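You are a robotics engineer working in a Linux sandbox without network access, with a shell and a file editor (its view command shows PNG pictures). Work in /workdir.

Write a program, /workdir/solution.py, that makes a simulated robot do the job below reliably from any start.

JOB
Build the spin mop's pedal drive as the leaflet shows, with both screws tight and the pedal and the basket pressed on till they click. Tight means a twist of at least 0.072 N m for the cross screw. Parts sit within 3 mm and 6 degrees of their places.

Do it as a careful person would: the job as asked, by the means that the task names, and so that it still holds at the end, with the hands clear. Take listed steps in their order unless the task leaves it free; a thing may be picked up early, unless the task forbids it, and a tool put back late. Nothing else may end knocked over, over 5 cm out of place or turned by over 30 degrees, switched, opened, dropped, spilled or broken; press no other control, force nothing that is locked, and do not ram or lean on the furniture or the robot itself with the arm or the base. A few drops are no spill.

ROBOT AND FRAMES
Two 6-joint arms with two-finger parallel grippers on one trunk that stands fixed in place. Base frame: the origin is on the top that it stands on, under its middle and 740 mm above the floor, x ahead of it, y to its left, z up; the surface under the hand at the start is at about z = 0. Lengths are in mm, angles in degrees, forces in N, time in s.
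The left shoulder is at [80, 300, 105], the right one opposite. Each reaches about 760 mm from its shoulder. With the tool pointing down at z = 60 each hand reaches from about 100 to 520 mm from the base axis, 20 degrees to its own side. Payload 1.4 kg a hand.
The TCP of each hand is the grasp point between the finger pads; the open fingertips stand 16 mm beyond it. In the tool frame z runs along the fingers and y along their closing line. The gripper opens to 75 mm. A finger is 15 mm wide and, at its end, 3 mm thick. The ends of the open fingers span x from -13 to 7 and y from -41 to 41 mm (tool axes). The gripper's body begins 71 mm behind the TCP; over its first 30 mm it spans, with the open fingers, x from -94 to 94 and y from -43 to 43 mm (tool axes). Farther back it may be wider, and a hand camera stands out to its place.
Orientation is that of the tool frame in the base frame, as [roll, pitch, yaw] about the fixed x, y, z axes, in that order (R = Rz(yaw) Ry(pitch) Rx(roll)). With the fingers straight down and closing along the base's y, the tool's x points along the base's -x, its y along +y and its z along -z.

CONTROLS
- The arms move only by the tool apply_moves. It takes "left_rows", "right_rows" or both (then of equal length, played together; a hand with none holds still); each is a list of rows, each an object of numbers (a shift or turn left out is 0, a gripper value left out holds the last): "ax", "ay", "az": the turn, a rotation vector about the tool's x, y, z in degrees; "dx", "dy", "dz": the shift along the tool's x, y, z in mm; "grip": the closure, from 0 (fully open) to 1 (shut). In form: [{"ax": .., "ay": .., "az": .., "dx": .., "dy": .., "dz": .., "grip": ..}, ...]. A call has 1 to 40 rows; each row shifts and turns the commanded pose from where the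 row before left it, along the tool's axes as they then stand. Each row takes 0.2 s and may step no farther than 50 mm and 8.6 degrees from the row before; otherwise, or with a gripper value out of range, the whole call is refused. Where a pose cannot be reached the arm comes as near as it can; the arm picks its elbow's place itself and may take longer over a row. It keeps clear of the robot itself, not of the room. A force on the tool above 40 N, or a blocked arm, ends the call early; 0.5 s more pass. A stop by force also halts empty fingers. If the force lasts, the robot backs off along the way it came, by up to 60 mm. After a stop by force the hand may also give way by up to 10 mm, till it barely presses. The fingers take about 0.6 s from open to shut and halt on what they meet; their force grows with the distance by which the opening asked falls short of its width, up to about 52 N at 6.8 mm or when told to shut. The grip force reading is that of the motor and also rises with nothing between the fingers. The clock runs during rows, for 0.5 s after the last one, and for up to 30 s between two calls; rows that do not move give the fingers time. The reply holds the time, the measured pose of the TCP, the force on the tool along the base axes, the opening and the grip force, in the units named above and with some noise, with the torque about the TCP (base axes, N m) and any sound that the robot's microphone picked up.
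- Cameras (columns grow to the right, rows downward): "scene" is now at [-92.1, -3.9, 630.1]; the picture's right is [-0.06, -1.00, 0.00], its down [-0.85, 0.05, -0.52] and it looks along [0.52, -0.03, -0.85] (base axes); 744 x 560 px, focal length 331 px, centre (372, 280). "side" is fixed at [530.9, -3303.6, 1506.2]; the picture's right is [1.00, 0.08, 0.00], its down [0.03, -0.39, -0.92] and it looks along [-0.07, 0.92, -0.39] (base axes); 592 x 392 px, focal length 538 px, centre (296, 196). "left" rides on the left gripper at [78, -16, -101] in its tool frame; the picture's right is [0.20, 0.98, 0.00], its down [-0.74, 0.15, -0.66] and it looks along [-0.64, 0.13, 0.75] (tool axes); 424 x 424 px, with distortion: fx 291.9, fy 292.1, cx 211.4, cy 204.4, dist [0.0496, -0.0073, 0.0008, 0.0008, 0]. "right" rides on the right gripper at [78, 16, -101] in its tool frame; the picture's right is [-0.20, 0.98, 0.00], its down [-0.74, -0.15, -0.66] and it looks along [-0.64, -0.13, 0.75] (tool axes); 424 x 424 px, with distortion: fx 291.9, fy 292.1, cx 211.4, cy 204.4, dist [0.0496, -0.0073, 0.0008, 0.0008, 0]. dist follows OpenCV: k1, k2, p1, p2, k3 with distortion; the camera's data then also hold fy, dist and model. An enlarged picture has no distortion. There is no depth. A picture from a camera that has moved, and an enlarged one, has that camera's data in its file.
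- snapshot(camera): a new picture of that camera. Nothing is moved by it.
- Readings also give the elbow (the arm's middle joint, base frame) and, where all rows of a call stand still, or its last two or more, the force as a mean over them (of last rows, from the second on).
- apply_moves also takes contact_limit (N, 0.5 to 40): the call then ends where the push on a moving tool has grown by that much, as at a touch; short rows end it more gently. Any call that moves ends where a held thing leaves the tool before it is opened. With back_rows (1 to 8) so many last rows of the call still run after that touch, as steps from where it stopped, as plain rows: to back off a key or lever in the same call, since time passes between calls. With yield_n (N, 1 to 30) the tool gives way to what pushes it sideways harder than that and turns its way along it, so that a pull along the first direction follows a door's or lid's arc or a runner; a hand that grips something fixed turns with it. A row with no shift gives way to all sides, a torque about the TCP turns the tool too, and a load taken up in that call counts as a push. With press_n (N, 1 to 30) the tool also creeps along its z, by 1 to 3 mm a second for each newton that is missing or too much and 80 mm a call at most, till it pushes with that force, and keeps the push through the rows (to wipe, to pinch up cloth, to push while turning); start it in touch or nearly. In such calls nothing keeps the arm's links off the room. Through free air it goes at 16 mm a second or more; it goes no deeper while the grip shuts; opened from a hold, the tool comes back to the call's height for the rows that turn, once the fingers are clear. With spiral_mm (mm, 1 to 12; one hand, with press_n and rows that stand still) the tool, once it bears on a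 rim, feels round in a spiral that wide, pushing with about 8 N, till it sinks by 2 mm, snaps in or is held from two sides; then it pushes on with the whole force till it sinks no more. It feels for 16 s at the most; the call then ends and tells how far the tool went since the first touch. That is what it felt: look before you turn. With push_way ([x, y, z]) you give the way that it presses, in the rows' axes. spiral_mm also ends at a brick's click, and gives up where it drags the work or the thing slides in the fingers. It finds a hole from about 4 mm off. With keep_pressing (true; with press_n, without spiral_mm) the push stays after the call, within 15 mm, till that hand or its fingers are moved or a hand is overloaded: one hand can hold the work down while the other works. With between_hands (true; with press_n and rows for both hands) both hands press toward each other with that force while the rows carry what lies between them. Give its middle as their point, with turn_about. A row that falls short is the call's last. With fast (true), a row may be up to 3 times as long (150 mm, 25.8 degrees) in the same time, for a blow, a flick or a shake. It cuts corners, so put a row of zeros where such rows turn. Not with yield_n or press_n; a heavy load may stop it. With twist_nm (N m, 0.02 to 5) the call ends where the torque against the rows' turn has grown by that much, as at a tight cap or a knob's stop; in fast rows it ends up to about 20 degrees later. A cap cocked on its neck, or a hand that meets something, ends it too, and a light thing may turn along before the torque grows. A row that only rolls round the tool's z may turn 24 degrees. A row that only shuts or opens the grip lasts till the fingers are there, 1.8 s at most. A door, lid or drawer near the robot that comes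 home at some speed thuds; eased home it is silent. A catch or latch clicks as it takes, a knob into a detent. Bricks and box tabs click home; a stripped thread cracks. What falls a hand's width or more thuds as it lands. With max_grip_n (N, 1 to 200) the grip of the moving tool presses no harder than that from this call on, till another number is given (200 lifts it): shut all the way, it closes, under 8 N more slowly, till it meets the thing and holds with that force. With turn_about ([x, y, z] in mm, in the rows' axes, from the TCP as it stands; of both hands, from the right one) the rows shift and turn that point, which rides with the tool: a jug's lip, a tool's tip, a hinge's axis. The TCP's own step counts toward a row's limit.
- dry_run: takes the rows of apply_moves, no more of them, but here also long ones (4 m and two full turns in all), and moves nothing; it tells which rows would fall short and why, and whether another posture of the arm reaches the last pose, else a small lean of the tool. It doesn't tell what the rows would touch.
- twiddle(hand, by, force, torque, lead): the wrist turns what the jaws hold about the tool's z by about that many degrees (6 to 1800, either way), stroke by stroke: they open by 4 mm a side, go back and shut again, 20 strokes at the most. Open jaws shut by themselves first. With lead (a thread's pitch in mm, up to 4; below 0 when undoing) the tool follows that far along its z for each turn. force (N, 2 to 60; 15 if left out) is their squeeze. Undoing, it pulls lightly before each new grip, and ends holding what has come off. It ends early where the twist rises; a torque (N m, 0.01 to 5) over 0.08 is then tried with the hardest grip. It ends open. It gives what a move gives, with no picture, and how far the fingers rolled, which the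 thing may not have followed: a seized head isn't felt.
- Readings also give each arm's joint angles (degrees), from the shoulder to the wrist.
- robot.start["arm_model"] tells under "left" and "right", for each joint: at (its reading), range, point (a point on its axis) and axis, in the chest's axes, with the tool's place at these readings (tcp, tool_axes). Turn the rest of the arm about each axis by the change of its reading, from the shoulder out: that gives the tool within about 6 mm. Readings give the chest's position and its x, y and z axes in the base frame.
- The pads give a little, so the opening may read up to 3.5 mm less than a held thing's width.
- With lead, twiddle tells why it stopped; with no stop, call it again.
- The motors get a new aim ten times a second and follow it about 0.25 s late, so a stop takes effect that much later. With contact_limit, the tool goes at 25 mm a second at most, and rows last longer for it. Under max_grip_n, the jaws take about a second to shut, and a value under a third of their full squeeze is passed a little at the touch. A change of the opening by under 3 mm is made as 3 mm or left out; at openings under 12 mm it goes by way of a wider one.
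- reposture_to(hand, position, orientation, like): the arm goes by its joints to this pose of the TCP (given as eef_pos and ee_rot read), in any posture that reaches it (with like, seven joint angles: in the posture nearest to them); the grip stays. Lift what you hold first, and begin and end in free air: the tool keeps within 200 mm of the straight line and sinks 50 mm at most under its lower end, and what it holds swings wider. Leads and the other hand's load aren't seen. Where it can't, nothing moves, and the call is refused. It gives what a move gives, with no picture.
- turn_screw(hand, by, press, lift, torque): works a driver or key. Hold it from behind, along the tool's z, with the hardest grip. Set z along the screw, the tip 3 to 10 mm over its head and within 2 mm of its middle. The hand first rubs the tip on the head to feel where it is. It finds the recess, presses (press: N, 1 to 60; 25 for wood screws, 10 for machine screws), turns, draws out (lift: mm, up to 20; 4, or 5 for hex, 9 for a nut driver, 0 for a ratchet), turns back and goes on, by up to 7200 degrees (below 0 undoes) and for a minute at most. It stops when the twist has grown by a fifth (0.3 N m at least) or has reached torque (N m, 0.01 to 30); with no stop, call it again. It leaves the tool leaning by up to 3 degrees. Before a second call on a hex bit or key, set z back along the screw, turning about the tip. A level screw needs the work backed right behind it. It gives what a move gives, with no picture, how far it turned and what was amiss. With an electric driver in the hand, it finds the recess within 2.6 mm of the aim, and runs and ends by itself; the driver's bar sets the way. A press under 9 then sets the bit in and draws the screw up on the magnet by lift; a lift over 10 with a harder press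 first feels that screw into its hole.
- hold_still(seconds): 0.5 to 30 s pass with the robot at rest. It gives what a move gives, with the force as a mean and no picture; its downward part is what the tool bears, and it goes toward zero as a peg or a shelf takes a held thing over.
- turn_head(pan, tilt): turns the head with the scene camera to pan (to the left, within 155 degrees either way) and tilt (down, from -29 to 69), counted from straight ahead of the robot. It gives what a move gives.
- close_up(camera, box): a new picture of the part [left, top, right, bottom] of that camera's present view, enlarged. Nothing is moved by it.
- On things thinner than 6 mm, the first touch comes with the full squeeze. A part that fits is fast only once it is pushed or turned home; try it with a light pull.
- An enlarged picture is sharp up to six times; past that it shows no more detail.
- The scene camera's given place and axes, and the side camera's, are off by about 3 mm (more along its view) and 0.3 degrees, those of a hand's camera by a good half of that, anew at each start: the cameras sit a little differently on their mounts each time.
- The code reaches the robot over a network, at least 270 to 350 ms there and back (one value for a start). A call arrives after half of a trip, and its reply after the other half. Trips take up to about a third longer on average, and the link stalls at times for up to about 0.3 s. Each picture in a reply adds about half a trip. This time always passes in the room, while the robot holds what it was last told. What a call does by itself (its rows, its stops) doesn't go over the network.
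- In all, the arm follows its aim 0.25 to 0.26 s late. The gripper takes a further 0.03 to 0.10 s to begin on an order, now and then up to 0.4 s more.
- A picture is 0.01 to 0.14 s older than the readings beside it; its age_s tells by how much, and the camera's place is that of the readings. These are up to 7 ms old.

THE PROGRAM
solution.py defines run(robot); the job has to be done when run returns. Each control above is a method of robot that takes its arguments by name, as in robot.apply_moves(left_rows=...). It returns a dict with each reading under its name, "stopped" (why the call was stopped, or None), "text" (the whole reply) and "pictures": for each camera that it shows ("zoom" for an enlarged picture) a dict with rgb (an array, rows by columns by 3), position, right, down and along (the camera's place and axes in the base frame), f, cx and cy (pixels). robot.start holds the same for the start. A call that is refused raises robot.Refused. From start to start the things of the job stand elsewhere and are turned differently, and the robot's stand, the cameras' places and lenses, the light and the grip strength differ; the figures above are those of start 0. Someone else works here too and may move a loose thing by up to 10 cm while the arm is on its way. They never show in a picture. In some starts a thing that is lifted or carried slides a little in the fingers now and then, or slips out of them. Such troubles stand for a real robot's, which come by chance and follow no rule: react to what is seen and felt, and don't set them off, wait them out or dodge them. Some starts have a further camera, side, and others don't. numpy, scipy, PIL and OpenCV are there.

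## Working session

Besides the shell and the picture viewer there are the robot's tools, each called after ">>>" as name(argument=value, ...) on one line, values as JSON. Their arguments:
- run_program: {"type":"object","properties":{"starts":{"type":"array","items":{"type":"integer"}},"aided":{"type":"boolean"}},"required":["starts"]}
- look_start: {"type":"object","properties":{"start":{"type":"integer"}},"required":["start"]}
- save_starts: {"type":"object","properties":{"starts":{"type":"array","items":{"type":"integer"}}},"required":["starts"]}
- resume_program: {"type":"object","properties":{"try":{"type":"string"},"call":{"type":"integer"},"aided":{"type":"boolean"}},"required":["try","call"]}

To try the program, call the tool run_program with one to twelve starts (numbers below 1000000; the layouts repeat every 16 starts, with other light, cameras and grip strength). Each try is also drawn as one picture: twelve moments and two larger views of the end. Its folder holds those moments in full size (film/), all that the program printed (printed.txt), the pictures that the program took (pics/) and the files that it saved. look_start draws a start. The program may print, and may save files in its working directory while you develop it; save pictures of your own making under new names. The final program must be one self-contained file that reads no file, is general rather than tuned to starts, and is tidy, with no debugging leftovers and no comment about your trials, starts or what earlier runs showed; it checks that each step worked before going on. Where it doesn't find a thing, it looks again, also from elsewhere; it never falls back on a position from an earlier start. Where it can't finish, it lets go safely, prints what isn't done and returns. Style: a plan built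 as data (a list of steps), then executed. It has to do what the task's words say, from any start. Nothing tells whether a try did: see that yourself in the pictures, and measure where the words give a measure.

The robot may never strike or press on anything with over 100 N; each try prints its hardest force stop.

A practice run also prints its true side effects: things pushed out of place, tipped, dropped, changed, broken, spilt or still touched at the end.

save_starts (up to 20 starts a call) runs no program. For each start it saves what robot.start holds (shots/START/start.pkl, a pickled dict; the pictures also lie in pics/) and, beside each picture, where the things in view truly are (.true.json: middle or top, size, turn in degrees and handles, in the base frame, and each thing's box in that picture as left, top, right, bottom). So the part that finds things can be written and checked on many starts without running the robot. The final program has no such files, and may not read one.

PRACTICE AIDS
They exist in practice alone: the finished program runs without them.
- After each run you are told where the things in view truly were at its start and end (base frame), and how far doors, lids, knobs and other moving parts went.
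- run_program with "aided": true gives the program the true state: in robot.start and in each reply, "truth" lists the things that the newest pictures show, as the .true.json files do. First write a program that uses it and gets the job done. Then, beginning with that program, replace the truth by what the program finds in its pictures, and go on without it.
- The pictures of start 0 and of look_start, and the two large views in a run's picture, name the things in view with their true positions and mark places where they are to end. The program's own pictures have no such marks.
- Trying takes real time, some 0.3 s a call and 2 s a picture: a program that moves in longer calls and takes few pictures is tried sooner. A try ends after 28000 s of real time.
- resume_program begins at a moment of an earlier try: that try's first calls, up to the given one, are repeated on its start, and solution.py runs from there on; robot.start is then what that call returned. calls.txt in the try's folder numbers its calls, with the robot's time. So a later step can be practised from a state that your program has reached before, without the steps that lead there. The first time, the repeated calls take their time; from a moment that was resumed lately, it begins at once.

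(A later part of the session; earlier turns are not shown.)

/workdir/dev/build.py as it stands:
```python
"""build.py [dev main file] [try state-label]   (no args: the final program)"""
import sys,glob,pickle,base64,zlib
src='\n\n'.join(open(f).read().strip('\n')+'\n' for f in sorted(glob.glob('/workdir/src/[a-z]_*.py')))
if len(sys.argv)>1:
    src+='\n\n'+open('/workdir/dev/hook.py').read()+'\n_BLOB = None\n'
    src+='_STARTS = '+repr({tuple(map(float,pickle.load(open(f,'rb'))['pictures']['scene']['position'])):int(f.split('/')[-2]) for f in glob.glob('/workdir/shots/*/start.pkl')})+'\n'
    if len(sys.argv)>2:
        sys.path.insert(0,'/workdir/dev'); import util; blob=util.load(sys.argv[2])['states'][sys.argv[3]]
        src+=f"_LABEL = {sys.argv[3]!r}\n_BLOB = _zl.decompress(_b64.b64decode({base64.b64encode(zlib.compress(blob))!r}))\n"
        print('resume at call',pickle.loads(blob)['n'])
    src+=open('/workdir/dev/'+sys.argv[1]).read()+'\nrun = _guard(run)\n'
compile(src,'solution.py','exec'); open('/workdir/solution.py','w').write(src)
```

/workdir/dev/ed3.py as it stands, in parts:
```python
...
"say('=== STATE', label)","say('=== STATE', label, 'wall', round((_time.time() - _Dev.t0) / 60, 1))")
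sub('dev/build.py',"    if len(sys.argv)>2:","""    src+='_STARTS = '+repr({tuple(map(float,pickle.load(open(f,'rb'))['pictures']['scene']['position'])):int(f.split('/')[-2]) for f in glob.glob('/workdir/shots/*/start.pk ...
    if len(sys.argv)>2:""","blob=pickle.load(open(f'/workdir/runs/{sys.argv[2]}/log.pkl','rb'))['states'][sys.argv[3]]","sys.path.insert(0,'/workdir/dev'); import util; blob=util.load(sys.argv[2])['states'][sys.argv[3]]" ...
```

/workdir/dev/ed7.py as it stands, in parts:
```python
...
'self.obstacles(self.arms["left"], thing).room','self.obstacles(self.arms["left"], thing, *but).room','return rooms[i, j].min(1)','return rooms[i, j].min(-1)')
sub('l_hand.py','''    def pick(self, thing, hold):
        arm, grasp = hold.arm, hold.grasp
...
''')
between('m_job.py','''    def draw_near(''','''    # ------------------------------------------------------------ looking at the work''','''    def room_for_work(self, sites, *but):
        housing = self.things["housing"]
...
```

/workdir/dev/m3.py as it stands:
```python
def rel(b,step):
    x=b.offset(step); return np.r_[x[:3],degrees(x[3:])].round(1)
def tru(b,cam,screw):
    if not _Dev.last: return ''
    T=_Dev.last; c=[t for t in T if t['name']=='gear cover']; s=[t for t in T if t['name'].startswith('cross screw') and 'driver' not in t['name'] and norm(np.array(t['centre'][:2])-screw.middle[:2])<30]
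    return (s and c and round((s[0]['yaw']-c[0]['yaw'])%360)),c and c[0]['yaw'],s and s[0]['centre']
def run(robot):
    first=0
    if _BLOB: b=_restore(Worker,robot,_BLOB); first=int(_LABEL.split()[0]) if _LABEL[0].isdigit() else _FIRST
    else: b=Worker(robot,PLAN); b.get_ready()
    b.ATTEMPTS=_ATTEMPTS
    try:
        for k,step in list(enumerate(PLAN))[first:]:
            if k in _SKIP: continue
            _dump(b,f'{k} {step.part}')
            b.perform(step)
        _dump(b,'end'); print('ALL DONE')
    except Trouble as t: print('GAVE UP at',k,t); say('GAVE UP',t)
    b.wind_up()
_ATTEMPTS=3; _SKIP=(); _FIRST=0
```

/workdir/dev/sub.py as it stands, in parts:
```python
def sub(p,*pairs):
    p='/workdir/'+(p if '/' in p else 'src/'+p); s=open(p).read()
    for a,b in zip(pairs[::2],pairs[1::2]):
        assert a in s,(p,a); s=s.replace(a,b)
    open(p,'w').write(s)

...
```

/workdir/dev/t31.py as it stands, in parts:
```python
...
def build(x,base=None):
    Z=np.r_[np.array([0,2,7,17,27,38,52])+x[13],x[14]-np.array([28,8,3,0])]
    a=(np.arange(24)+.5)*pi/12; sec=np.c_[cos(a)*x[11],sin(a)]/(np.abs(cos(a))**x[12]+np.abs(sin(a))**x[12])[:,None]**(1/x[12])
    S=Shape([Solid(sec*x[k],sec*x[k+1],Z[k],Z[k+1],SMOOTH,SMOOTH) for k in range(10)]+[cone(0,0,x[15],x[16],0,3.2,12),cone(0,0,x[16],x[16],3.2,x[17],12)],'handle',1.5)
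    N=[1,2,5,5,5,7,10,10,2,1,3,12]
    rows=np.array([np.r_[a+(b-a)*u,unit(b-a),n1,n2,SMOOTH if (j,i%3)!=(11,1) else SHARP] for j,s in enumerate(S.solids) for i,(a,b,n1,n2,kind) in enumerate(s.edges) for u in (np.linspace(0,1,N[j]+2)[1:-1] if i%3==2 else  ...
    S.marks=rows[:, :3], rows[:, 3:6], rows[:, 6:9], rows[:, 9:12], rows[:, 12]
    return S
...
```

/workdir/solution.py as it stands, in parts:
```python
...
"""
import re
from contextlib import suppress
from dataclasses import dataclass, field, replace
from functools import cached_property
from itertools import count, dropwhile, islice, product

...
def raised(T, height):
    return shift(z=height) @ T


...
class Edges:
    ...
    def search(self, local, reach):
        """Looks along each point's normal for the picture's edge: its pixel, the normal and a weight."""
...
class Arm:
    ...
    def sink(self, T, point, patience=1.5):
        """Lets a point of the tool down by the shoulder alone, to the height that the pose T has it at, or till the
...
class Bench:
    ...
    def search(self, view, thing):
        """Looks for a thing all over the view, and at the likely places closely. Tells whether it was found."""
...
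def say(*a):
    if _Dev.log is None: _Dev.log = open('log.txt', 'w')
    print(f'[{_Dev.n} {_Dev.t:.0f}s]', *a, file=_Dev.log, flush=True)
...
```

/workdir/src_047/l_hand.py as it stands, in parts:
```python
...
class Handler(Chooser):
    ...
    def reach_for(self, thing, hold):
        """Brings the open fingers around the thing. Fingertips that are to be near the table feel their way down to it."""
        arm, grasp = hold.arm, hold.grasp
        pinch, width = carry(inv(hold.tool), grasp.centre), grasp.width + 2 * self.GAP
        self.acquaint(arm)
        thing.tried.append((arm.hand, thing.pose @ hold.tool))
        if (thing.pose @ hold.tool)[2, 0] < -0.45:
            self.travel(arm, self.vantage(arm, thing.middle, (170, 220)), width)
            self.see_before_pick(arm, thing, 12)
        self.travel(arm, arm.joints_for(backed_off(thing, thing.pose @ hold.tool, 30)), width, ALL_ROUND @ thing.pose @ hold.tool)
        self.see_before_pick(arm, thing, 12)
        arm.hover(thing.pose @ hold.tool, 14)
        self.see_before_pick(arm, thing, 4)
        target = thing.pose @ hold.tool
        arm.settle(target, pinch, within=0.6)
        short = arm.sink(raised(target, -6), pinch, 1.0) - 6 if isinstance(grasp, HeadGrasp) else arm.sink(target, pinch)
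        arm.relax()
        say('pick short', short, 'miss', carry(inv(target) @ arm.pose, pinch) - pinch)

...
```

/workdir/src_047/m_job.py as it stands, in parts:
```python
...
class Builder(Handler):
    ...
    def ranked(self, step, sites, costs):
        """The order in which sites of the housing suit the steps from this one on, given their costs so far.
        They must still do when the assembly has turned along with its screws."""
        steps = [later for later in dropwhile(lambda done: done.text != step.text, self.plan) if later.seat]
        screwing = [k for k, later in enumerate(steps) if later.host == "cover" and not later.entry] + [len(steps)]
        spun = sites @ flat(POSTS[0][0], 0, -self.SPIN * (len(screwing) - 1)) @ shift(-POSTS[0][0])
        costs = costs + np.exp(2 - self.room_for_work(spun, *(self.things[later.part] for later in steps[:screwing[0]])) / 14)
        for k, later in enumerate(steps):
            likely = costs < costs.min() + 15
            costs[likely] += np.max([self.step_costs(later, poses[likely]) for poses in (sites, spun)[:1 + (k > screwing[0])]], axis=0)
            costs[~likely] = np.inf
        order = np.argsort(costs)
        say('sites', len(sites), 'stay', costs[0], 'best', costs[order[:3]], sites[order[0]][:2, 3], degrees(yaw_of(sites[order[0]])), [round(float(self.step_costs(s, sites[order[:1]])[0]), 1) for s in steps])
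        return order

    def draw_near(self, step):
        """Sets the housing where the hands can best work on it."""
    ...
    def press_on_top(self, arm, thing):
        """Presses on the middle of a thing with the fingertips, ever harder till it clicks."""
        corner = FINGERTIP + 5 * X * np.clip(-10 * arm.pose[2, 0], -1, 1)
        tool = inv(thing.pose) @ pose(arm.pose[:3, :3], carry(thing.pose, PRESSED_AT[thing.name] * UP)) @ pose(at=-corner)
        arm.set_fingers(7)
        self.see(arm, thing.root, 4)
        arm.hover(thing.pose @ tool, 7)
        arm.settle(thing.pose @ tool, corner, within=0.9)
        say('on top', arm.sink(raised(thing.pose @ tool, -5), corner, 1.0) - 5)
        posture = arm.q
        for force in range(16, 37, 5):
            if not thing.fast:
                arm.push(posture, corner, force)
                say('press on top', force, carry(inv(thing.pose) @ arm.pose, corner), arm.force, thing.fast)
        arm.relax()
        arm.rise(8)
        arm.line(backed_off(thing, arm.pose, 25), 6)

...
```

```bash
cd /workdir && python - <<'E'
import sys; sys.path.insert(0,'dev')
from sub import *
sub('l_hand.py','''        short = arm.sink(raised(target, -6), pinch, 1.0) - 6 if isinstance(grasp, HeadGrasp) else arm.sink(target, pinch)
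''','''        if isinstance(grasp, HeadGrasp):
            arm.sink(raised(target, -6), pinch, 1.0)
        else:
            arm.sink(target, pinch)
''',"say('pick short', short, 'miss',","say('pick miss',")
sub('m_job.py',"say('on top', arm.sink(raised(thing.pose @ tool, -5), corner, 1.0) - 5)","arm.sink(raised(thing.pose @ tool, -5), corner, 1.0)",
'''        order = np.argsort(costs)
        say('sites', len(sites), 'stay', costs[0], 'best', costs[order[:3]],''','''        say('sites', len(sites), 'stay', costs[0], 'best', costs[(order := np.argsort(costs))[:3]],''','''        return order

''','''        return np.argsort(costs)

''')
sub('dev/build.py',"""compile(src,'solution.py','exec')""","""else:
    import re
    src=''.join(l for l in src.splitlines(True) if not re.match(r' *(say|_dump)\\(',l))
    assert not re.search(r'\\b(say|rel|tru|_dump)\\(|_tb',src)
compile(src,'solution.py','exec')""")
E
grep -n "say(" src/*.py | sed 's/^[^ ]* *//' | grep -n "arm\.\(sink\|send\|line\|rise\|push\)\|self\.\(see\|picture\|dice\)" ; python dev/build.py && wc solution.py && time dev/dry.sh
```

```text
  2809  18168 149901 solution.py
0 rows 5227
site [375. -55.] -30 68.0 bar 8 | spring 7 | yellow 1 | spindl 1 | white 2 | cover 3 | screw 8 | screw 8 | screwd 7 | screwd 4 | screwd 3 | pedal 2 | basket 2
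1 rows 5831
site [360. 211.] 180 75.0 bar 5 | spring 7 | yellow 1 | spindl 3 | white 1 | cover 3 | screw 19/16 | screw 8 | screw 8 | screwd 6 | screwd 4 | screwd 2 | pedal inf/9 | pedal 2 | basket inf/7 | basket 2
2 rows 5521
site [ 355. -135.] 120 83.0 bar 6 | spring 7 | yellow 3 | spindl 2 | white 1 | cover 2 | screw inf/16 | screw 8 | screw inf/18 | screw 8 | screwd 13/14 | screwd 8 | screwd 1 | pedal 3 | basket 2
3 rows 5896
site [180. -9.] 180 73.0 bar 4 | spring 7 | yellow 1 | spindl 1 | white 1 | cover 3 | screw inf/21 | screw 8 | screw inf/16 | screw 8 | screwd 12/13 | screwd 8 | screwd 1 | pedal 10/9 | pedal 2 | basket 2
4 rows 6065
site [345. 425.] -120 120.0 bar 4 | spring inf/13 | spring 5 | yellow 1 | spindl 1 | white 1 | cover inf/10 | cover 2 | screw 9 | screw 12/16 | screwd inf/14 | screwd 6 | screwd 4 | screwd inf/9 | screwd 3 | pedal inf/8 | pedal 2 
5 rows 5253
site [400. -11.] 0 78.0 bar 4 | spring 7 | yellow 2 | spindl 2 | white 1 | cover 5 | screw inf/17 | screw 8 | screw 10/16 | screwd 9 | screwd 9/12 | screwd 1 | pedal 5 | basket 3
6 rows 5636
site [ 379. -222.] -111 78.0 bar 4 | spring 7 | yellow 2 | spindl 2 | white 1 | cover inf/7 | cover 2 | screw 28/16 | screw 8 | screw 15/15 | screwd 7 | screwd 5 | screwd 2 | pedal inf/9 | pedal 2 | basket 2
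7 rows 5182
site [ 380. -101.] 114 82.0 bar 5 | spring 7 | yellow 1 | spindl 3 | white 3 | cover inf/8 | cover 2 | screw 10/16 | screw inf/17 | screw 9 | screwd 12/14 | screwd 8 | screwd 1 | pedal 6 | basket 3
8 rows 5241
site [372. 17.] -87 71.0 bar 4 | spring 7 | yellow 2 | spindl 1 | white 2 | cover inf/7 | cover 2 | screw 8 | screw inf/16 | screw 8 | screwd 8 | screwd 7 | screwd 1 | pedal 2 | basket 2
9 rows 5537
site [395. -75.] -30 79.0 bar 7 | spring 7 | yellow 1 | spindl 2 | white 2 | cover 3 | screw inf/16 | screw 8 | screw 9/16 | screwd 10/12 | screwd 12/11 | screwd 6 | screwd inf/9 | screwd 2 | pedal 5 | basket 3
Trying to lay the toothed bar in its channel: the right hand cannot reach that far.
10 rows 4923
site [415. -95.] -30 76.0 bar 6 | bar 3 | spring 7 | yellow 1 | spindl 2 | white 1 | cover 5 | screw 8 | screw 9/16 | screwd 9/12 | screwd 10/12 | screwd 1 | pedal 2 | basket 2
11 rows 5739
site [ 340. -149.] 180 73.0 bar 4 | spring 7 | yellow 2 | spindl 1 | white 1 | cover inf/7 | cover 2 | screw 7 | screw inf/18 | screw 7 | screwd 9 | screwd 6 | screwd 1 | pedal 4 | basket 2
12 rows 5282
site [345. 25.] 30 71.0 bar 4 | spring 6 | yellow 1 | spindl 2 | white 1 | cover 2 | screw 12/16 | screw 9 | screwd 11/13 | screwd 13/12 | screwd 6 | screwd 5 | pedal 2 | basket 3
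13 rows 5341
site [380. -51.] 0 75.0 bar 4 | spring 7 | yellow 1 | spindl 2 | white 1 | cover 4 | screw inf/16 | screw 8 | screw 9/16 | screwd 10/12 | screwd 11/12 | screwd 1 | pedal 3 | basket 2
14 rows 5471
site [405. 35.] -60 75.0 bar 6 | spring 7 | yellow 1 | spindl 2 | white 1 | cover 4 | screw 7 | screw 19/16 | screw 8 | screwd inf/14 | screwd 6 | screwd 4 | screwd inf/9 | screwd 3 | pedal 3 | basket 3
15 rows 5268
site [325. 55.] -60 73.0 bar 4 | spring 7 | yellow 1 | spindl 2 | white 3 | cover 4 | screw inf/16 | screw 8 | screw 11/16 | screwd 9/12 | screwd 8 | screwd 1 | pedal 2 | basket 2
real	1m35.635s
user	3m0.851s
sys	0m0.740s
```

```bash
cd /workdir && sed -i 's/_ATTEMPTS=3; _SKIP=(); _FIRST=0/_ATTEMPTS=6; _SKIP=(); _FIRST=0; _Dev.wall=185/' dev/m3.py && python dev/build.py m3.py && free -m && df -h . | tail -1
```

```text
               total        used        free      shared  buff/cache   available
Mem:            3984         375        3439          13         407        3609
Swap:              0           0           0
/dev/vda        252G  5.5G   76G   7% /
```

>>> run_program(starts=[32,33,34,35,36,38,39,40,42,43,46,47], aided=true)

```text
start 32: the program ran to its end; ended at 1988 s after 1288 calls; force stops 0; side effects: none; picture: runs/048_start32/film.png
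truly, at the start (base frame, mm): gear housing middle [406.0, -62.0, 18.0], turned -104.0 degrees; toothed bar middle [83.0, 128.0, 10.0], turned 140.0 degrees; return spring middle [401.0, 127.0, 12.0], turned 106.0 degrees; yellow gear middle [336.0, -227.0, 15.0], turned -73.0 degrees; red spindle middle [394.0, -335.0, 32.0], turned -108.0 degrees; white gear middle [275.0, 192.0, 15.0], turned 54.0 degrees; gear cover middle [410.0, 322.0, 19.0], turned 103.0 degrees; spin basket middle [543.0, -256.0, 31.0], turned 88.0 degrees; pedal middle [361.0, -454.0, 8.0], turned -17.0 degrees; screw block middle [249.0, -336.0, 6.0], turned -90.0 degrees; spring rest middle [401.0, 126.0, 5.0], turned -74.0 degrees; leaflet middle [615.0, 150.0, 133.0], turned -90.0 degrees; cross screwdriver middle [200.0, -60.0, 15.0], turned -121.0 degrees
truly, at the end (base frame, mm): gear housing middle [338.0, -129.0, 18.0], turned -58.0 degrees; toothed bar middle [300.0, -94.0, 15.0], turned -57.0 degrees; yellow gear middle [373.0, -126.0, 20.0], turned -93.0 degrees; white gear middle [347.0, -86.0, 20.0], turned 7.0 degrees; gear cover middle [362.0, -113.0, 32.0], turned -58.0 degrees; spin basket middle [395.0, -163.0, 84.0], turned 95.0 degrees; pedal middle [264.0, -117.0, 23.0], turned 123.0 degrees; screw block middle [249.0, -336.0, 6.0], turned -90.0 degrees; spring rest middle [401.0, 126.0, 5.0], turned -74.0 degrees; cross screwdriver middle [214.0, -53.0, 15.0], turned -123.0 degrees; leaflet middle [615.0, 150.0, 133.0], turned -90.0 degrees
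Trying to set the housing down within easy reach: the right arm was stopped: stopped in row 6 (right hand): the held thing left the tool; the commanded pose is now the measured one.
ALL DONE

start 33: the program ran to its end; ended at 1954 s after 1165 calls; force stops 0; side effects: none; picture: runs/048_start33/film.png
truly, at the start (base frame, mm): gear housing middle [405.0, 246.0, 18.0], turned 23.0 degrees; toothed bar middle [209.0, 392.0, 10.0], turned -122.0 degrees; yellow gear middle [326.0, 60.0, 15.0], turned -85.0 degrees; red spindle middle [78.0, 0.0, 32.0], turned -174.0 degrees; white gear middle [282.0, 551.0, 15.0], turned 70.0 degrees; gear cover middle [442.0, 598.0, 19.0], turned -73.0 degrees; spin basket middle [460.0, -117.0, 31.0], turned 135.0 degrees; pedal middle [534.0, 52.0, 8.0], turned -124.0 degrees; spring rest middle [383.0, 434.0, 5.0], turned -116.0 degrees; screw block middle [251.0, -33.0, 6.0], turned -92.0 degrees; cross screwdriver middle [193.0, 216.0, 15.0], turned -97.0 degrees; finned base middle [271.0, -709.0, 103.0], turned -92.0 degrees
truly, at the end (base frame, mm): gear housing middle [395.0, 342.0, 18.0], turned 152.0 degrees; white gear middle [407.0, 300.0, 20.0], turned -26.0 degrees; gear cover middle [382.0, 316.0, 32.0], turned 152.0 degrees; cross screw middle [462.0, 312.0, 34.0], turned 29.0 degrees; spin basket middle [328.0, 342.0, 84.0], turned 157.0 degrees; pedal middle [465.0, 368.0, 23.0], turned -28.0 degrees; cross screwdriver middle [176.0, 228.0, 15.0], turned -110.0 degrees; spring rest middle [383.0, 434.0, 5.0], turned -116.0 degrees; screw block middle [251.0, -33.0, 6.0], turned -92.0 degrees; leaflet middle [631.0, 411.0, 133.0], turned -92.0 degrees; cross screwdriver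 middle [88.0, -644.0, 15.0], turned -92.0 degrees; finned base middle [271.0, -709.0, 103.0], turned -92.0 degrees
Trying to run screw 2 down: the cover is not where it was seen.
Trying to tighten screw 1: the fingers missed the screwdriver.
Trying to tighten screw 1: the fingers missed the screwdriver.
Trying to tighten screw 1: the left arm was stopped: stopped in row 8 (left hand): the held thing left the tool; the commanded pose is now the measured one.
ALL DONE

start 34: the program ran to its end; ended at 3238 s after 2090 calls; force stops 0; side effects: none; picture: runs/048_start34/film.png
truly, at the start (base frame, mm): gear housing middle [366.0, -124.0, 18.0], turned -88.0 degrees; toothed bar middle [345.0, 61.0, 10.0], turned -102.0 degrees; return spring middle [448.0, 30.0, 12.0], turned 79.0 degrees; yellow gear middle [177.0, -309.0, 15.0], turned -57.0 degrees; red spindle middle [533.0, -158.0, 32.0], turned 176.0 degrees; white gear middle [123.0, 130.0, 15.0], turned 178.0 degrees; gear cover middle [376.0, 200.0, 19.0], turned 176.0 degrees; cross screw middle [169.0, -72.0, 3.0], turned -77.0 degrees; cross screw middle [492.0, -178.0, 3.0], turned -1.0 degrees; spin basket middle [407.0, -394.0, 31.0], turned 94.0 degrees; pedal middle [547.0, -275.0, 8.0], turned -150.0 degrees; screw block middle [253.0, -353.0, 6.0], turned -91.0 degrees; leaflet middle [608.0, 121.0, 133.0], turned -89.0 degrees; spring rest middle [448.0, 29.0, 5.0], turned -101.0 degrees; cross screwdriver middle [226.0, -82.0, 15.0], turned -97.0 degrees
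truly, at the end (base frame, mm): gear housing middle [425.0, -52.0, 18.0], turned 63.0 degrees; toothed bar middle [416.0, -103.0, 15.0], turned 62.0 degrees; yellow gear middle [405.0, -23.0, 20.0], turned -158.0 degrees; gear cover middle [400.0, -39.0, 32.0], turned 62.0 degrees; cross screw middle [395.0, -120.0, 34.0], turned -64.0 degrees; spin basket middle [425.0, 15.0, 84.0], turned 137.0 degrees; pedal middle [454.0, -123.0, 23.0], turned -117.0 degrees; screw block middle [253.0, -353.0, 6.0], turned -91.0 degrees; cross screwdriver middle [217.0, -94.0, 16.0], turned -95.0 degrees; leaflet middle [616.0, 121.0, 133.0], turned -87.0 degrees
Trying to put the cover on: the cover does not go into its place.
Trying to put the cover on: the cover does not go into its place.
Trying to put the cover on: the cover is not seen in its place.
Trying to stand screw 2 in its hole: the fingers missed the screw 2.
Trying to stand screw 2 in its hole: the screw 2 is not where it was seen.
Trying to run screw 2 down: the cover is not where it was seen.
Trying to tighten screw 2: the right arm was stopped: stopped in row 6 (right hand): the held thing left the tool; the commanded pose is now the measured one.
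ALL DONE

start 35: the program ran to its end; ended at 1501 s after 1010 calls; force stops 0; side effects: none; picture: runs/048_start35/film.png
truly, at the start (base frame, mm): gear housing middle [374.0, -93.0, 18.0], turned -94.0 degrees; toothed bar middle [350.0, 52.0, 10.0], turned 95.0 degrees; return spring middle [454.0, 73.0, 12.0], turned 91.0 degrees; yellow gear middle [500.0, -215.0, 15.0], turned 138.0 degrees; red spindle middle [507.0, -321.0, 32.0], turned -177.0 degrees; white gear middle [200.0, 168.0, 15.0], turned 46.0 degrees; gear cover middle [424.0, 239.0, 19.0], turned 61.0 degrees; cross screw middle [441.0, -287.0, 3.0], turned 13.0 degrees; spin basket middle [441.0, -433.0, 31.0], turned 105.0 degrees; pedal middle [157.0, -206.0, 8.0], turned -99.0 degrees; screw block middle [242.0, -360.0, 6.0], turned -94.0 degrees; cross screwdriver middle [235.0, -185.0, 15.0], turned -91.0 degrees; spring rest middle [454.0, 72.0, 5.0], turned -89.0 degrees; leaflet middle [641.0, 99.0, 133.0], turned -94.0 degrees
truly, at the end (base frame, mm): gear housing middle [341.0, -17.0, 18.0], turned -46.0 degrees; toothed bar middle [295.0, 8.0, 15.0], turned -46.0 degrees; red spindle middle [404.0, -38.0, 37.0], turned -174.0 degrees; gear cover middle [361.0, 3.0, 32.0], turned -47.0 degrees; cross screw middle [71.0, -181.0, 3.0], turned -164.0 degrees; cross screw middle [441.0, -287.0, 3.0], turned 13.0 degrees; spin basket middle [441.0, -433.0, 31.0], turned 105.0 degrees; pedal middle [157.0, -206.0, 8.0], turned -99.0 degrees; screw block middle [242.0, -360.0, 6.0], turned -94.0 degrees; cross screwdriver middle [235.0, -185.0, 15.0], turned -91.0 degrees; spring rest middle [454.0, 72.0, 5.0], turned -89.0 degrees; leaflet middle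 [641.0, 99.0, 133.0], turned -94.0 degrees
Trying to lay the toothed bar in its channel: the left hand cannot reach that far.
Trying to lay the spring behind the bar: the spring is not seen in its place.
Trying to put the white gear on the first pin: the housing is not where it was seen.
Trying to put the cover on: the cover does not go into its place.
Trying to put the cover on: the cover does not go into its place.
Trying to stand screw 1 in its hole: the fingers missed the screw 1.
Trying to stand screw 1 in its hole: the fingers missed the screw 1.
Trying to stand screw 1 in its hole: the screw 1 is not where it was seen.
Trying to stand screw 1 in its hole: the fingers missed the screw 1.
Trying to stand screw 1 in its hole: the fingers missed the screw 1.
Trying to stand screw 1 in its hole: the right arm was stopped: too near the body.
GAVE UP at 7 6 attempts have failed

start 36: the program ran to its end; ended at 1848 s after 1163 calls; force stops 0; side effects: none; picture: runs/048_start36/film.png
truly, at the start (base frame, mm): gear housing middle [462.0, -36.0, 18.0], turned 173.0 degrees; toothed bar middle [372.0, 206.0, 10.0], turned -66.0 degrees; yellow gear middle [181.0, -13.0, 15.0], turned 18.0 degrees; red spindle middle [290.0, -49.0, 32.0], turned 45.0 degrees; white gear middle [533.0, 252.0, 15.0], turned -88.0 degrees; gear cover middle [719.0, -23.0, 19.0], turned -133.0 degrees; spin basket middle [164.0, -140.0, 31.0], turned 0.0 degrees; pedal middle [333.0, -190.0, 8.0], turned -133.0 degrees; cross screwdriver middle [487.0, 118.0, 15.0], turned -165.0 degrees; screw block middle [167.0, 62.0, 6.0], turned -178.0 degrees; spring rest middle [594.0, -113.0, 5.0], turned -178.0 degrees; leaflet middle [668.0, -250.0, 133.0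], turned -178.0 degrees
truly, at the end (base frame, mm): gear housing middle [282.0, 154.0, 18.0], turned 28.0 degrees; toothed bar middle [244.0, 119.0, 15.0], turned 28.0 degrees; white gear middle [240.0, 167.0, 20.0], turned -123.0 degrees; gear cover middle [269.0, 180.0, 32.0], turned 27.0 degrees; spin basket middle [320.0, 209.0, 84.0], turned 63.0 degrees; pedal middle [264.0, 81.0, 23.0], turned -151.0 degrees; screw block middle [167.0, 62.0, 6.0], turned -178.0 degrees; cross screwdriver middle [477.0, 127.0, 15.0], turned -165.0 degrees; spring rest middle [594.0, -113.0, 5.0], turned -178.0 degrees; leaflet middle [668.0, -250.0, 133.0], turned -178.0 degrees
ALL DONE

start 38: the program ran to its end; ended at 1672 s after 1072 calls; force stops 0; side effects: none; picture: runs/048_start38/film.png
truly, at the start (base frame, mm): gear housing middle [352.0, -212.0, 18.0], turned -111.0 degrees; toothed bar middle [316.0, -6.0, 10.0], turned 42.0 degrees; return spring middle [421.0, -4.0, 12.0], turned 79.0 degrees; yellow gear middle [70.0, -436.0, 15.0], turned 136.0 degrees; red spindle middle [584.0, -381.0, 32.0], turned -43.0 degrees; white gear middle [160.0, 74.0, 15.0], turned 80.0 degrees; gear cover middle [370.0, 179.0, 19.0], turned 86.0 degrees; spin basket middle [341.0, -558.0, 31.0], turned -66.0 degrees; pedal middle [599.0, -289.0, 8.0], turned 104.0 degrees; screw block middle [220.0, -473.0, 6.0], turned -90.0 degrees; cross screwdriver middle [176.0, -185.0, 15.0], turned -74.0 degrees; spring rest middle [421.0, -5.0, 5.0], turned -101.0 degrees; leaflet middle [589.0, 11.0, 133.0], turned -90.0 degrees
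truly, at the end (base frame, mm): gear housing middle [320.0, -251.0, 18.0], turned 171.0 degrees; toothed bar middle [372.0, -243.0, 15.0], turned 172.0 degrees; yellow gear middle [299.0, -279.0, 20.0], turned -99.0 degrees; red spindle middle [257.0, -272.0, 37.0], turned -141.0 degrees; white gear middle [346.0, -287.0, 20.0], turned -108.0 degrees; gear cover middle [316.0, -279.0, 32.0], turned 171.0 degrees; cross screw middle [394.0, -257.0, 34.0], turned 44.0 degrees; cross screw middle [384.0, -324.0, 34.0], turned 73.0 degrees; spin basket middle [257.0, -272.0, 84.0], turned 39.0 degrees; pedal middle [378.0, -201.0, 23.0], turned -9.0 degrees; cross screwdriver middle [176.0, -199.0, 15.0], turned -76.0 degrees; screw block middle [220.0, -473.0, 6.0], turned -90.0 degrees; spring rest middle [421.0, -5.0, 5.0], turned -101.0 degrees; leaflet middle [589.0, 11.0, 133.0], turned -90.0 degrees
Trying to run screw 2 down: the cover is not where it was seen.
ALL DONE

start 39: the program ran to its end; ended at 1982 s after 1265 calls; force stops 0; side effects: none; picture: runs/048_start39/film.png
truly, at the start (base frame, mm): gear housing middle [406.0, -89.0, 18.0], turned 114.0 degrees; toothed bar middle [137.0, 98.0, 10.0], turned -109.0 degrees; return spring middle [458.0, 86.0, 12.0], turned 121.0 degrees; yellow gear middle [142.0, 6.0, 15.0], turned 127.0 degrees; red spindle middle [202.0, -227.0, 32.0], turned -136.0 degrees; white gear middle [335.0, 225.0, 15.0], turned 175.0 degrees; gear cover middle [280.0, 353.0, 19.0], turned 19.0 degrees; cross screw middle [361.0, -447.0, 3.0], turned -90.0 degrees; spin basket middle [369.0, -341.0, 31.0], turned -95.0 degrees; pedal middle [589.0, -246.0, 8.0], turned 121.0 degrees; screw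 block middle [258.0, -324.0, 6.0], turned -90.0 degrees; spring rest middle [459.0, 85.0, 5.0], turned -59.0 degrees; leaflet middle [625.0, 162.0, 133.0], turned -90.0 degrees; cross screwdriver middle [238.0, -59.0, 15.0], turned -90.0 degrees
truly, at the end (base frame, mm): gear housing middle [456.0, -90.0, 18.0], turned 78.0 degrees; yellow gear middle [429.0, -67.0, 20.0], turned 48.0 degrees; red spindle middle [439.0, -26.0, 37.0], turned -45.0 degrees; white gear middle [420.0, -114.0, 20.0], turned 114.0 degrees; gear cover middle [429.0, -84.0, 32.0], turned 78.0 degrees; cross screw middle [446.0, -164.0, 34.0], turned 163.0 degrees; cross screw middle [379.0, -150.0, 34.0], turned 51.0 degrees; spin basket middle [439.0, -26.0, 84.0], turned -45.0 degrees; pedal middle [501.0, -151.0, 23.0], turned -102.0 degrees; screw block middle [258.0, -324.0, 6.0], turned -90.0 degrees; cross screwdriver middle [229.0, -72.0, 15.0], turned -90.0 degrees; spring rest middle [459.0, 85.0, 5.0], turned -60.0 degrees; leaflet middle [626.0, 162.0, 133.0], turned -90.0 degrees
Trying to lay the spring behind the bar: the fingers missed the spring.
Trying to run screw 2 down: the cover is not where it was seen.
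Trying to press the pedal on till it clicks: the right hand cannot reach that far.
ALL DONE

start 40: the program ran to its end; ended at 1922 s after 1190 calls; force stops 0; side effects: none; picture: runs/048_start40/film.png
truly, at the start (base frame, mm): gear housing middle [343.0, 15.0, 18.0], turned -87.0 degrees; toothed bar middle [265.0, 197.0, 10.0], turned -92.0 degrees; return spring middle [405.0, 155.0, 12.0], turned 124.0 degrees; yellow gear middle [534.0, -81.0, 15.0], turned 135.0 degrees; red spindle middle [384.0, -218.0, 32.0], turned 20.0 degrees; white gear middle [95.0, 139.0, 15.0], turned -52.0 degrees; gear cover middle [347.0, 357.0, 19.0], turned 161.0 degrees; cross screw middle [88.0, -92.0, 3.0], turned -96.0 degrees; spin basket middle [381.0, -374.0, 31.0], turned 92.0 degrees; pedal middle [344.0, -132.0, 8.0], turned 170.0 degrees; spring rest middle [406.0, 154.0, 5.0], turned -56.0 degrees; screw block middle [250.0, -269.0, 6.0], turned -89.0 degrees; leaflet middle [590.0, 202.0, 133.0], turned -86.0 degrees; cross screwdriver middle [217.0, -33.0, 15.0], turned -81.0 degrees
truly, at the end (base frame, mm): gear housing middle [322.0, 8.0, 18.0], turned -113.0 degrees; toothed bar middle [328.0, 60.0, 15.0], turned -113.0 degrees; return spring middle [395.0, 34.0, 11.0], turned 67.0 degrees; yellow gear middle [344.0, -19.0, 20.0], turned 100.0 degrees; gear cover middle [349.0, -3.0, 32.0], turned -114.0 degrees; cross screw middle [410.0, 51.0, 34.0], turned -140.0 degrees; spin basket middle [327.0, -59.0, 84.0], turned 128.0 degrees; pedal middle [289.0, 77.0, 23.0], turned -113.0 degrees; screw block middle [250.0, -269.0, 6.0], turned -89.0 degrees; spring rest middle [405.0, 155.0, 5.0], turned -56.0 degrees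; cross screwdriver middle [203.0, -42.0, 15.0], turned -83.0 degrees; leaflet middle [590.0, 202.0, 133.0], turned -86.0 degrees
Trying to put the cover on: the cover is not where it was seen.
Trying to put the cover on: the left arm was stopped: stopped in row 6 (left hand): the held thing left the tool; the commanded pose is now the measured one.
Trying to put the cover on: the housing has moved.
ALL DONE

start 42: the program ran to its end; ended at 1526 s after 1150 calls; force stops 0; side effects: none; picture: runs/048_start42/film.png
truly, at the start (base frame, mm): gear housing middle [384.0, -29.0, 18.0], turned -83.0 degrees; toothed bar middle [359.0, 160.0, 10.0], turned -84.0 degrees; return spring middle [475.0, 109.0, 12.0], turned 122.0 degrees; yellow gear middle [381.0, -234.0, 15.0], turned -135.0 degrees; red spindle middle [590.0, -182.0, 32.0], turned 126.0 degrees; white gear middle [191.0, 132.0, 15.0], turned -117.0 degrees; gear cover middle [403.0, 326.0, 19.0], turned -92.0 degrees; spin basket middle [433.0, -422.0, 31.0], turned -51.0 degrees; pedal middle [101.0, -138.0, 8.0], turned 67.0 degrees; screw block middle [268.0, -318.0, 6.0], turned -89.0 degrees; spring rest middle [476.0, 108.0, 5.0], turned -58.0 degrees; leaflet middle [622.0, 176.0, 133.0], turned -91.0 degrees; cross screwdriver middle [246.0, -75.0, 15.0], turned -100.0 degrees
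truly, at the end (base frame, mm): gear housing middle [244.0, 394.0, 18.0], turned -94.0 degrees; toothed bar middle [232.0, 445.0, 15.0], turned -94.0 degrees; red spindle middle [270.0, 332.0, 37.0], turned -110.0 degrees; gear cover middle [272.0, 391.0, 32.0], turned -94.0 degrees; cross screw middle [247.0, 468.0, 43.0], turned 152.0 degrees; spin basket middle [433.0, -422.0, 31.0], turned -51.0 degrees; pedal middle [101.0, -138.0, 8.0], turned 67.0 degrees; screw block middle [268.0, -318.0, 6.0], turned -89.0 degrees; cross screwdriver middle [246.0, -75.0, 15.0], turned -100.0 degrees; spring rest middle [476.0, 109.0, 5.0], turned -58.0 degrees; leaflet middle [622.0, 176.0, 133.0], turned -91.0 degrees
Trying to put the yellow gear on the middle pin: the fingers missed the yellow gear.
Trying to put the yellow gear on the middle pin: the fingers missed the yellow gear.
Trying to stand screw 2 in its hole: the screw 2 is not seen in its place.
Trying to stand screw 2 in its hole: the screw 2 is not where it was seen.
Trying to stand screw 2 in its hole: the screw 2 is not where it was seen.
Trying to stand screw 2 in its hole: the screw 2 is not where it was seen.
Trying to stand screw 2 in its hole: the screw 2 is not where it was seen.
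Trying to stand screw 2 in its hole: the screw 2 is not where it was seen.
GAVE UP at 8 6 attempts have failed

start 43: the program ran to its end; ended at 2182 s after 1245 calls; force stops 0; side effects: none; picture: runs/048_start43/film.png
truly, at the start (base frame, mm): gear housing middle [374.0, -174.0, 18.0], turned 92.0 degrees; toothed bar middle [431.0, 74.0, 10.0], turned -135.0 degrees; return spring middle [332.0, 31.0, 12.0], turned 74.0 degrees; yellow gear middle [137.0, -436.0, 15.0], turned 102.0 degrees; red spindle middle [343.0, -308.0, 32.0], turned -48.0 degrees; white gear middle [125.0, 34.0, 15.0], turned 15.0 degrees; gear cover middle [381.0, 247.0, 19.0], turned 118.0 degrees; cross screw middle [180.0, -323.0, 3.0], turned 31.0 degrees; spin basket middle [442.0, -438.0, 31.0], turned 150.0 degrees; pedal middle [232.0, -281.0, 8.0], turned -96.0 degrees; cross screwdriver middle [194.0, -128.0, 15.0], turned -81.0 degrees; spring rest middle [332.0, 29.0, 5.0], turned -106.0 degrees; leaflet middle [623.0, 62.0, 133.0], turned -89.0 degrees
truly, at the end (base frame, mm): gear housing middle [358.0, -125.0, 18.0], turned 170.0 degrees; toothed bar middle [410.0, -121.0, 15.0], turned 170.0 degrees; red spindle middle [294.0, -145.0, 37.0], turned -14.0 degrees; gear cover middle [353.0, -153.0, 32.0], turned 169.0 degrees; cross screw middle [432.0, -133.0, 34.0], turned 122.0 degrees; cross screw middle [420.0, -200.0, 34.0], turned 42.0 degrees; spin basket middle [442.0, -438.0, 31.0], turned 150.0 degrees; pedal middle [232.0, -281.0, 8.0], turned -96.0 degrees; screw block middle [269.0, -432.0, 6.0], turned -89.0 degrees; cross screwdriver middle [197.0, -125.0, 15.0], turned -82.0 degrees; spring rest middle [332.0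, 30.0, 5.0], turned -106.0 degrees; leaflet middle [623.0, 62.0, 133.0], turned -89.0 degrees
Trying to put the cover on: the housing has moved.
Trying to put the cover on: the cover does not go into its place.
Trying to put the cover on: the cover is not seen in its place.
Trying to tighten screw 1: the right arm was stopped: stopped in row 6 (right hand): the held thing left the tool; the commanded pose is now the measured one.
Trying to tighten screw 1: no hand can bring the screwdriver to its place.
Trying to tighten screw 1: no hand can bring the screwdriver to its place.
Trying to tighten screw 1: no hand can bring the screwdriver to its place.
Trying to tighten screw 1: no hand can bring the screwdriver to its place.
Trying to tighten screw 1: no hand can bring the screwdriver to its place.
GAVE UP at 11 6 attempts have failed
Trying to put the screwdriver back: no hand can bring the screwdriver to its place.
Trying to put the screwdriver back: no hand can bring the screwdriver to its place.
Trying to put the screwdriver back: no hand can bring the screwdriver to its place.
Trying to put the screwdriver back: no hand can bring the screwdriver to its place.
Trying to put the screwdriver back: no hand can bring the screwdriver to its place.
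Trying to put the screwdriver back: no hand can bring the screwdriver to its place.

start 46: the program ran to its end; ended at 1332 s after 977 calls; force stops 0; side effects: none; picture: runs/048_start46/film.png
truly, at the start (base frame, mm): gear housing middle [354.0, 35.0, 18.0], turned 3.0 degrees; toothed bar middle [229.0, 306.0, 10.0], turned -112.0 degrees; return spring middle [304.0, 192.0, 12.0], turned 79.0 degrees; yellow gear middle [209.0, -7.0, 15.0], turned -106.0 degrees; red spindle middle [513.0, -169.0, 32.0], turned 100.0 degrees; white gear middle [243.0, 481.0, 15.0], turned 66.0 degrees; gear cover middle [382.0, 422.0, 19.0], turned -86.0 degrees; cross screw middle [245.0, -260.0, 3.0], turned -25.0 degrees; spin basket middle [373.0, -177.0, 31.0], turned 86.0 degrees; pedal middle [103.0, -150.0, 8.0], turned 93.0 degrees; spring rest middle [304.0, 191.0, 5.0], turned -101.0 degrees; leaflet middle [569.0, 382.0, 133.0], turned -90.0 degrees; screw block middle [243.0, -142.0, 6.0], turned -88.0 degrees; cross screwdriver middle [177.0, 150.0, 15.0], turned -80.0 degrees
truly, at the end (base frame, mm): gear housing middle [358.0, 23.0, 18.0], turned -60.0 degrees; toothed bar middle [319.0, 58.0, 15.0], turned -59.0 degrees; yellow gear middle [393.0, 24.0, 20.0], turned -88.0 degrees; red spindle middle [415.0, -13.0, 37.0], turned 114.0 degrees; white gear middle [369.0, 65.0, 20.0], turned -14.0 degrees; gear cover middle [384.0, 37.0, 32.0], turned -60.0 degrees; cross screw middle [245.0, -260.0, 3.0], turned -25.0 degrees; spin basket middle [373.0, -177.0, 31.0], turned 86.0 degrees; pedal middle [103.0, -150.0, 8.0], turned 93.0 degrees; spring rest middle [304.0, 192.0, 5.0], turned -101.0 degrees; screw block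 middle [243.0, -142.0, 6.0], turned -88.0 degrees; cross screwdriver middle [177.0, 150.0, 15.0], turned -80.0 degrees; leaflet middle [571.0, 383.0, 133.0], turned -90.0 degrees
Trying to put the cover on: the cover is not seen in its place.
Trying to stand screw 1 in its hole: the screw 1 is not seen in its place.
Trying to stand screw 1 in its hole: the screw 1 is not where it was seen.
Trying to stand screw 1 in its hole: the screw 1 is not where it was seen.
Trying to stand screw 1 in its hole: the screw 1 is not where it was seen.
Trying to stand screw 1 in its hole: the screw 1 is not where it was seen.
Trying to stand screw 1 in its hole: the screw 1 is not where it was seen.
GAVE UP at 7 6 attempts have failed

start 47: the program ran to its end; ended at 1317 s after 790 calls; force stops 0; side effects: none; picture: runs/048_start47/film.png
truly, at the start (base frame, mm): gear housing middle [352.0, -5.0, 18.0], turned 175.0 degrees; toothed bar middle [174.0, 185.0, 10.0], turned 80.0 degrees; return spring middle [435.0, 130.0, 12.0], turned 80.0 degrees; yellow gear middle [243.0, -141.0, 15.0], turned -86.0 degrees; red spindle middle [26.0, -110.0, 32.0], turned -6.0 degrees; white gear middle [172.0, 260.0, 15.0], turned 8.0 degrees; gear cover middle [393.0, 282.0, 19.0], turned -120.0 degrees; spin basket middle [460.0, -262.0, 31.0], turned 120.0 degrees; pedal middle [322.0, -181.0, 8.0], turned -162.0 degrees; spring rest middle [435.0, 129.0, 5.0], turned -100.0 degrees; leaflet middle [577.0, 159.0, 133.0], turned -97.0 degrees; screw block middle [156.0, -280.0, 6.0], turned -97.0 degrees; cross screwdriver middle [120.0, 0.0, 15.0], turned -87.0 degrees
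truly, at the end (base frame, mm): gear housing middle [292.0, -34.0, 18.0], turned 3.0 degrees; toothed bar middle [243.0, -52.0, 15.0], turned 3.0 degrees; yellow gear middle [307.0, -2.0, 20.0], turned -13.0 degrees; red spindle middle [350.0, 0.0, 37.0], turned -148.0 degrees; gear cover middle [291.0, -6.0, 32.0], turned 3.0 degrees; cross screw middle [218.0, -43.0, 34.0], turned -54.0 degrees; spin basket middle [460.0, -262.0, 31.0], turned 120.0 degrees; pedal middle [322.0, -181.0, 8.0], turned -162.0 degrees; screw block middle [156.0, -280.0, 6.0], turned -97.0 degrees; spring rest middle [435.0, 129.0, 5.0], turned -100.0 degrees; leaflet middle [577.0, 159.0, 133.0], turned -97.0 degrees; cross screwdriver middle [120.0, 0.0, 15.0], turned -87.0 degrees
Trying to lay the toothed bar in its channel: the bar is not where it was seen.
Trying to tighten screw 1: no hand can bring the screwdriver to its place.
Trying to tighten screw 1: no hand can bring the screwdriver to its place.
Trying to tighten screw 1: no hand can bring the screwdriver to its place.
Trying to tighten screw 1: no hand can bring the screwdriver to its place.
Trying to tighten screw 1: no hand can bring the screwdriver to its place.
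Trying to tighten screw 1: no hand can bring the screwdriver to its place.
GAVE UP at 11 6 attempts have failed
```

```bash
cd /workdir; for s in 32 33 34 35 36 38 39 40 42 43 46 47; do echo -n "$s: "; grep "=== STATE" runs/048_start$s/log.txt | tail -1 | cut -c1-80 | tr '\n' ' '; grep " cpu " runs/048_start$s/log.txt | cut -c1-60; done; cat dev/lg.sh; cat dev/v.py; cat dev/t47.py; cat dev/lib.py
```

```text
32: [1286 1985s] === STATE end wall 123.5 [1288 1987s] cpu 99.994270548 rss 272
33: [1163 1951s] === STATE end wall 130.0 [1165 1954s] cpu 92.481554978 rss 265
34: [2088 3234s] === STATE end wall 177.3 [2090 3238s] cpu 200.665292714 rss 271
35: [745 1084s] === STATE 7 screw 1 wall 50.4 [1010 1500s] cpu 117.70606477700001 rss 261
36: [1161 1846s] === STATE end wall 116.8 [1163 1848s] cpu 102.200137273 rss 270
38: [1070 1669s] === STATE end wall 124.3 [1072 1672s] cpu 94.65509608 rss 262
39: [1263 1979s] === STATE end wall 113.7 [1265 1982s] cpu 102.367353463 rss 261
40: [1188 1918s] === STATE end wall 132.2 [1190 1922s] cpu 105.729276475 rss 246
42: [740 1034s] === STATE 8 screw 2 wall 36.0 [1150 1526s] cpu 134.090123712 rss 276
43: [1113 1953s] === STATE 11 screwdriver wall 120.3 [1245 2182s] cpu 104.712804026 rss 266
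46: [530 786s] === STATE 7 screw 1 wall 36.4 [977 1332s] cpu 114.46584425600001 rss 278
47: [742 1241s] === STATE 11 screwdriver wall 64.9 [790 1317s] cpu 86.956700258 rss 246
#!/bin/bash
# lg.sh run from to [all]: log lines between call numbers
awk -F'[][]' -v a=${2:-0} -v b=${3:-99999} '/^\[/{split($2,x," "); n=x[1]} n>=a && n<=b' /workdir/runs/$1/log.txt | { if [ -z "$4" ]; then grep -v "  fit "; else cat; fi; } | grep -v '^  File\|^    \|^$' | sed -E 's/([0-9]\.[0-9]{2})[0-9]+/\1/g; s/  +/ /g' | cut -c1-200
"""v.py run n1 n2 ... : pictures with the last fit drawn (prefix r = raw)"""
from lib import *
from PIL import Image
K=kinds()
import functools
load=functools.cache(load)
def raw(run,n): return cv2.imdecode(load(run)['pics'][n],1) if 'pics' in load(run) else np.array(Image.open(f'/workdir/runs/{run}/pics/{mapped(run,n)}').convert('RGB'))
def mapped(run,n):
    cs=[int(l.split()[0]) for l in open(f'/workdir/runs/{run}/calls.txt') if 'close_up' in l]
    return sorted(f.split('/')[-1] for f in glob.glob(f'/workdir/runs/{run}/pics/*zoom.png'))[cs.index(n)]
def view_of(run,F):
    return View(dict(rgb=raw(run,F['n']),f=F['f'],cx=F['centre'][0]+.5,cy=F['centre'][1]+.5),F['pose'],F['white'],F['covers'],F['cam'])
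def others_of(F):
    return [(K[n.rstrip(' 12')].shape,T) for n,T in F['others'] if norm(T[:3,3]-F['found'][:3,3])<200]+([(fingers(F['hand'][0]),F['hand'][1])] if F['hand'] else [])
if __name__=='__main__':
    run=sys.argv[1]; L=load(run); ims=[]; args=sys.argv[2:]
    for a in args:
        n=min(L['pics'],key=lambda m:abs(m-int(a.lstrip('r'))-.1)); Fs={F['name']:F for F in L['fits'] if F['n']==n}
        if a[0]=='r' or not Fs: im=raw(run,n)
        else:
            for k,F in enumerate(Fs.values()):
                v=view_of(run,F)
                if k: v.raw=im
                im=overlay(v,[(K[F['name'].rstrip(' 12')].shape,F['found'])],others_of(F),1)
        ims.append(im if im.shape[1]<500 else cv2.resize(im,(563,424),interpolation=cv2.INTER_AREA)[:,70:494])
    sheet(ims,'a.png',min(3,len(ims)) if len(ims)!=4 else 2,1,args)
from lib import *
L=load(sys.argv[1]); last={}
for n,T in L['truth']:
    for t in T:
        if any(k in t['name'] for k in sys.argv[2:]):
            v=np.r_[t['centre'],t['yaw']]
            if t['name'] not in last or np.abs(v-last[t['name']]).max()>2: print(n,t['name'],v); last[t['name']]=v
import glob,pickle,time,sys
sys.path.insert(0,'/workdir/dev')
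for _f in sorted(glob.glob('/workdir/src/[a-y]_*.py')): exec(compile(open(_f).read(),_f,'exec'))
from util import sheet, load
np.set_printoptions(precision=2,suppress=True,linewidth=170)
def overlay(view,items,others=(),scale=2):
    im=cv2.resize(view.raw,None,fx=scale,fy=scale,interpolation=cv2.INTER_CUBIC)
    for shape,T in items:
        e=Edges(view,shape,T,others,2500)
        if not len(e.points): continue
        at,_=e.drawn(inv(view.pose)@T)
        for a,o in zip(((at+.5)*scale-.5).round().astype(int),e.outline):
            cv2.circle(im,tuple(map(int,a)),1 if scale>1.5 else 0,(255,0,255) if o else (255,255,0),-1)
    return im
def bundle(build,x,step,items,pose_of,reach=(4,3,2.5,2.5,2.5,2.5)):
    """items: (view, others, key); pose_of(x,key) -> pose. Least squares on the distance to found edge points."""
    from scipy.spatial import cKDTree
    from scipy.optimize import least_squares
    x0=x.copy()
    for r in reach:
        S=build(x); obs=[]
        for v,o,key in items:
            T=pose_of(x,key); e=Edges(v,S,T,o,600); found,n,w=e.search(inv(v.pose)@T,r); obs.append((v,key,e.index,e.outward*(np.abs(S.marks[2][e.index,2])*(S.marks[4][e.index]==WIRE))[:,None],found,n,w,S.marks[0][e.index]))
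        base=S; w0=np.abs(S.marks[2][:,2]).max()
        def res(y):
            S=build(x+y*step,base); out=[]
            for v,key,idx,off,found,n,w,_ in obs:
                p=S.marks[0][idx]+off*np.abs(S.marks[2][:,2]).max()/w0
                out.append(((found-v.project(carry(pose_of(x+y*step,key),p)))*n).sum(1)*np.sqrt(w))
            return np.r_[np.concatenate(out),(x+y*step-x0)/step*.3]
        s=least_squares(res,np.zeros(len(x)),loss='cauchy',f_scale=.5,diff_step=None,jac=lambda y:np.array([(res(y+d*.02)-res(y))/.02 for d in np.eye(len(y))]).T,max_nfev=5); x=x+s.x*step
    return x
class Fake:
    """Serves saved scene tiles."""
    def __init__(s,n,k=0):
        s.L=load(f'009_start{n}'); s.start=dict(s.L['start']); s.use(k); s.truth=[]
        for t in s.L['truth']:
            if not any(u['name']==t['name'] and norm(np.subtract(u['centre'],t['centre']))<5 for u in s.truth): s.truth.append(t)
    def use(s,k):
        S=s.L['sets'][k]; T=S['tiles']; s.start.update(S['read']); s.p=T[0]
        s.big=np.vstack([np.hstack([t['rgb'] for t in T[3*j:3*j+3]]) for j in range(3)])
    def close_up(s,camera,box):
        z=744/(box[2]-box[0])/3; M=np.float32([[z,0,-3*box[0]*z+(z-1)/2],[0,z,-3*box[1]*z+(z-1)/2]])
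        src=s.big if z>=1 else cv2.GaussianBlur(s.big,(0,0),.35/z)
        return {'pictures':{'zoom':dict(s.p,rgb=cv2.warpAffine(src,M,(744,560),flags=cv2.INTER_CUBIC),f=s.p['f']*z,cx=(s.p['cx']-3*box[0])*z,cy=(s.p['cy']-3*box[1])*z)}}
exec(open('/workdir/dev/hook.py').read().split('_view_init = View')[0].split('class _Dev')[0])
def restore(run,label,cls=None):
    """Bench state of a try, with a dummy robot."""
    src=open('/workdir/dev/hook.py').read(); g=dict(globals()); exec(src[src.index('class _Dev'):src.index('def say')]+src[src.index('def _restore'):src.index('def _save')],g)
    class R: start=pickle.load(open('/workdir/shots/0/start.pkl','rb'))
    return g['_restore'](cls or globals().get('Builder',Mover),R,load(run)['states'][label])
```

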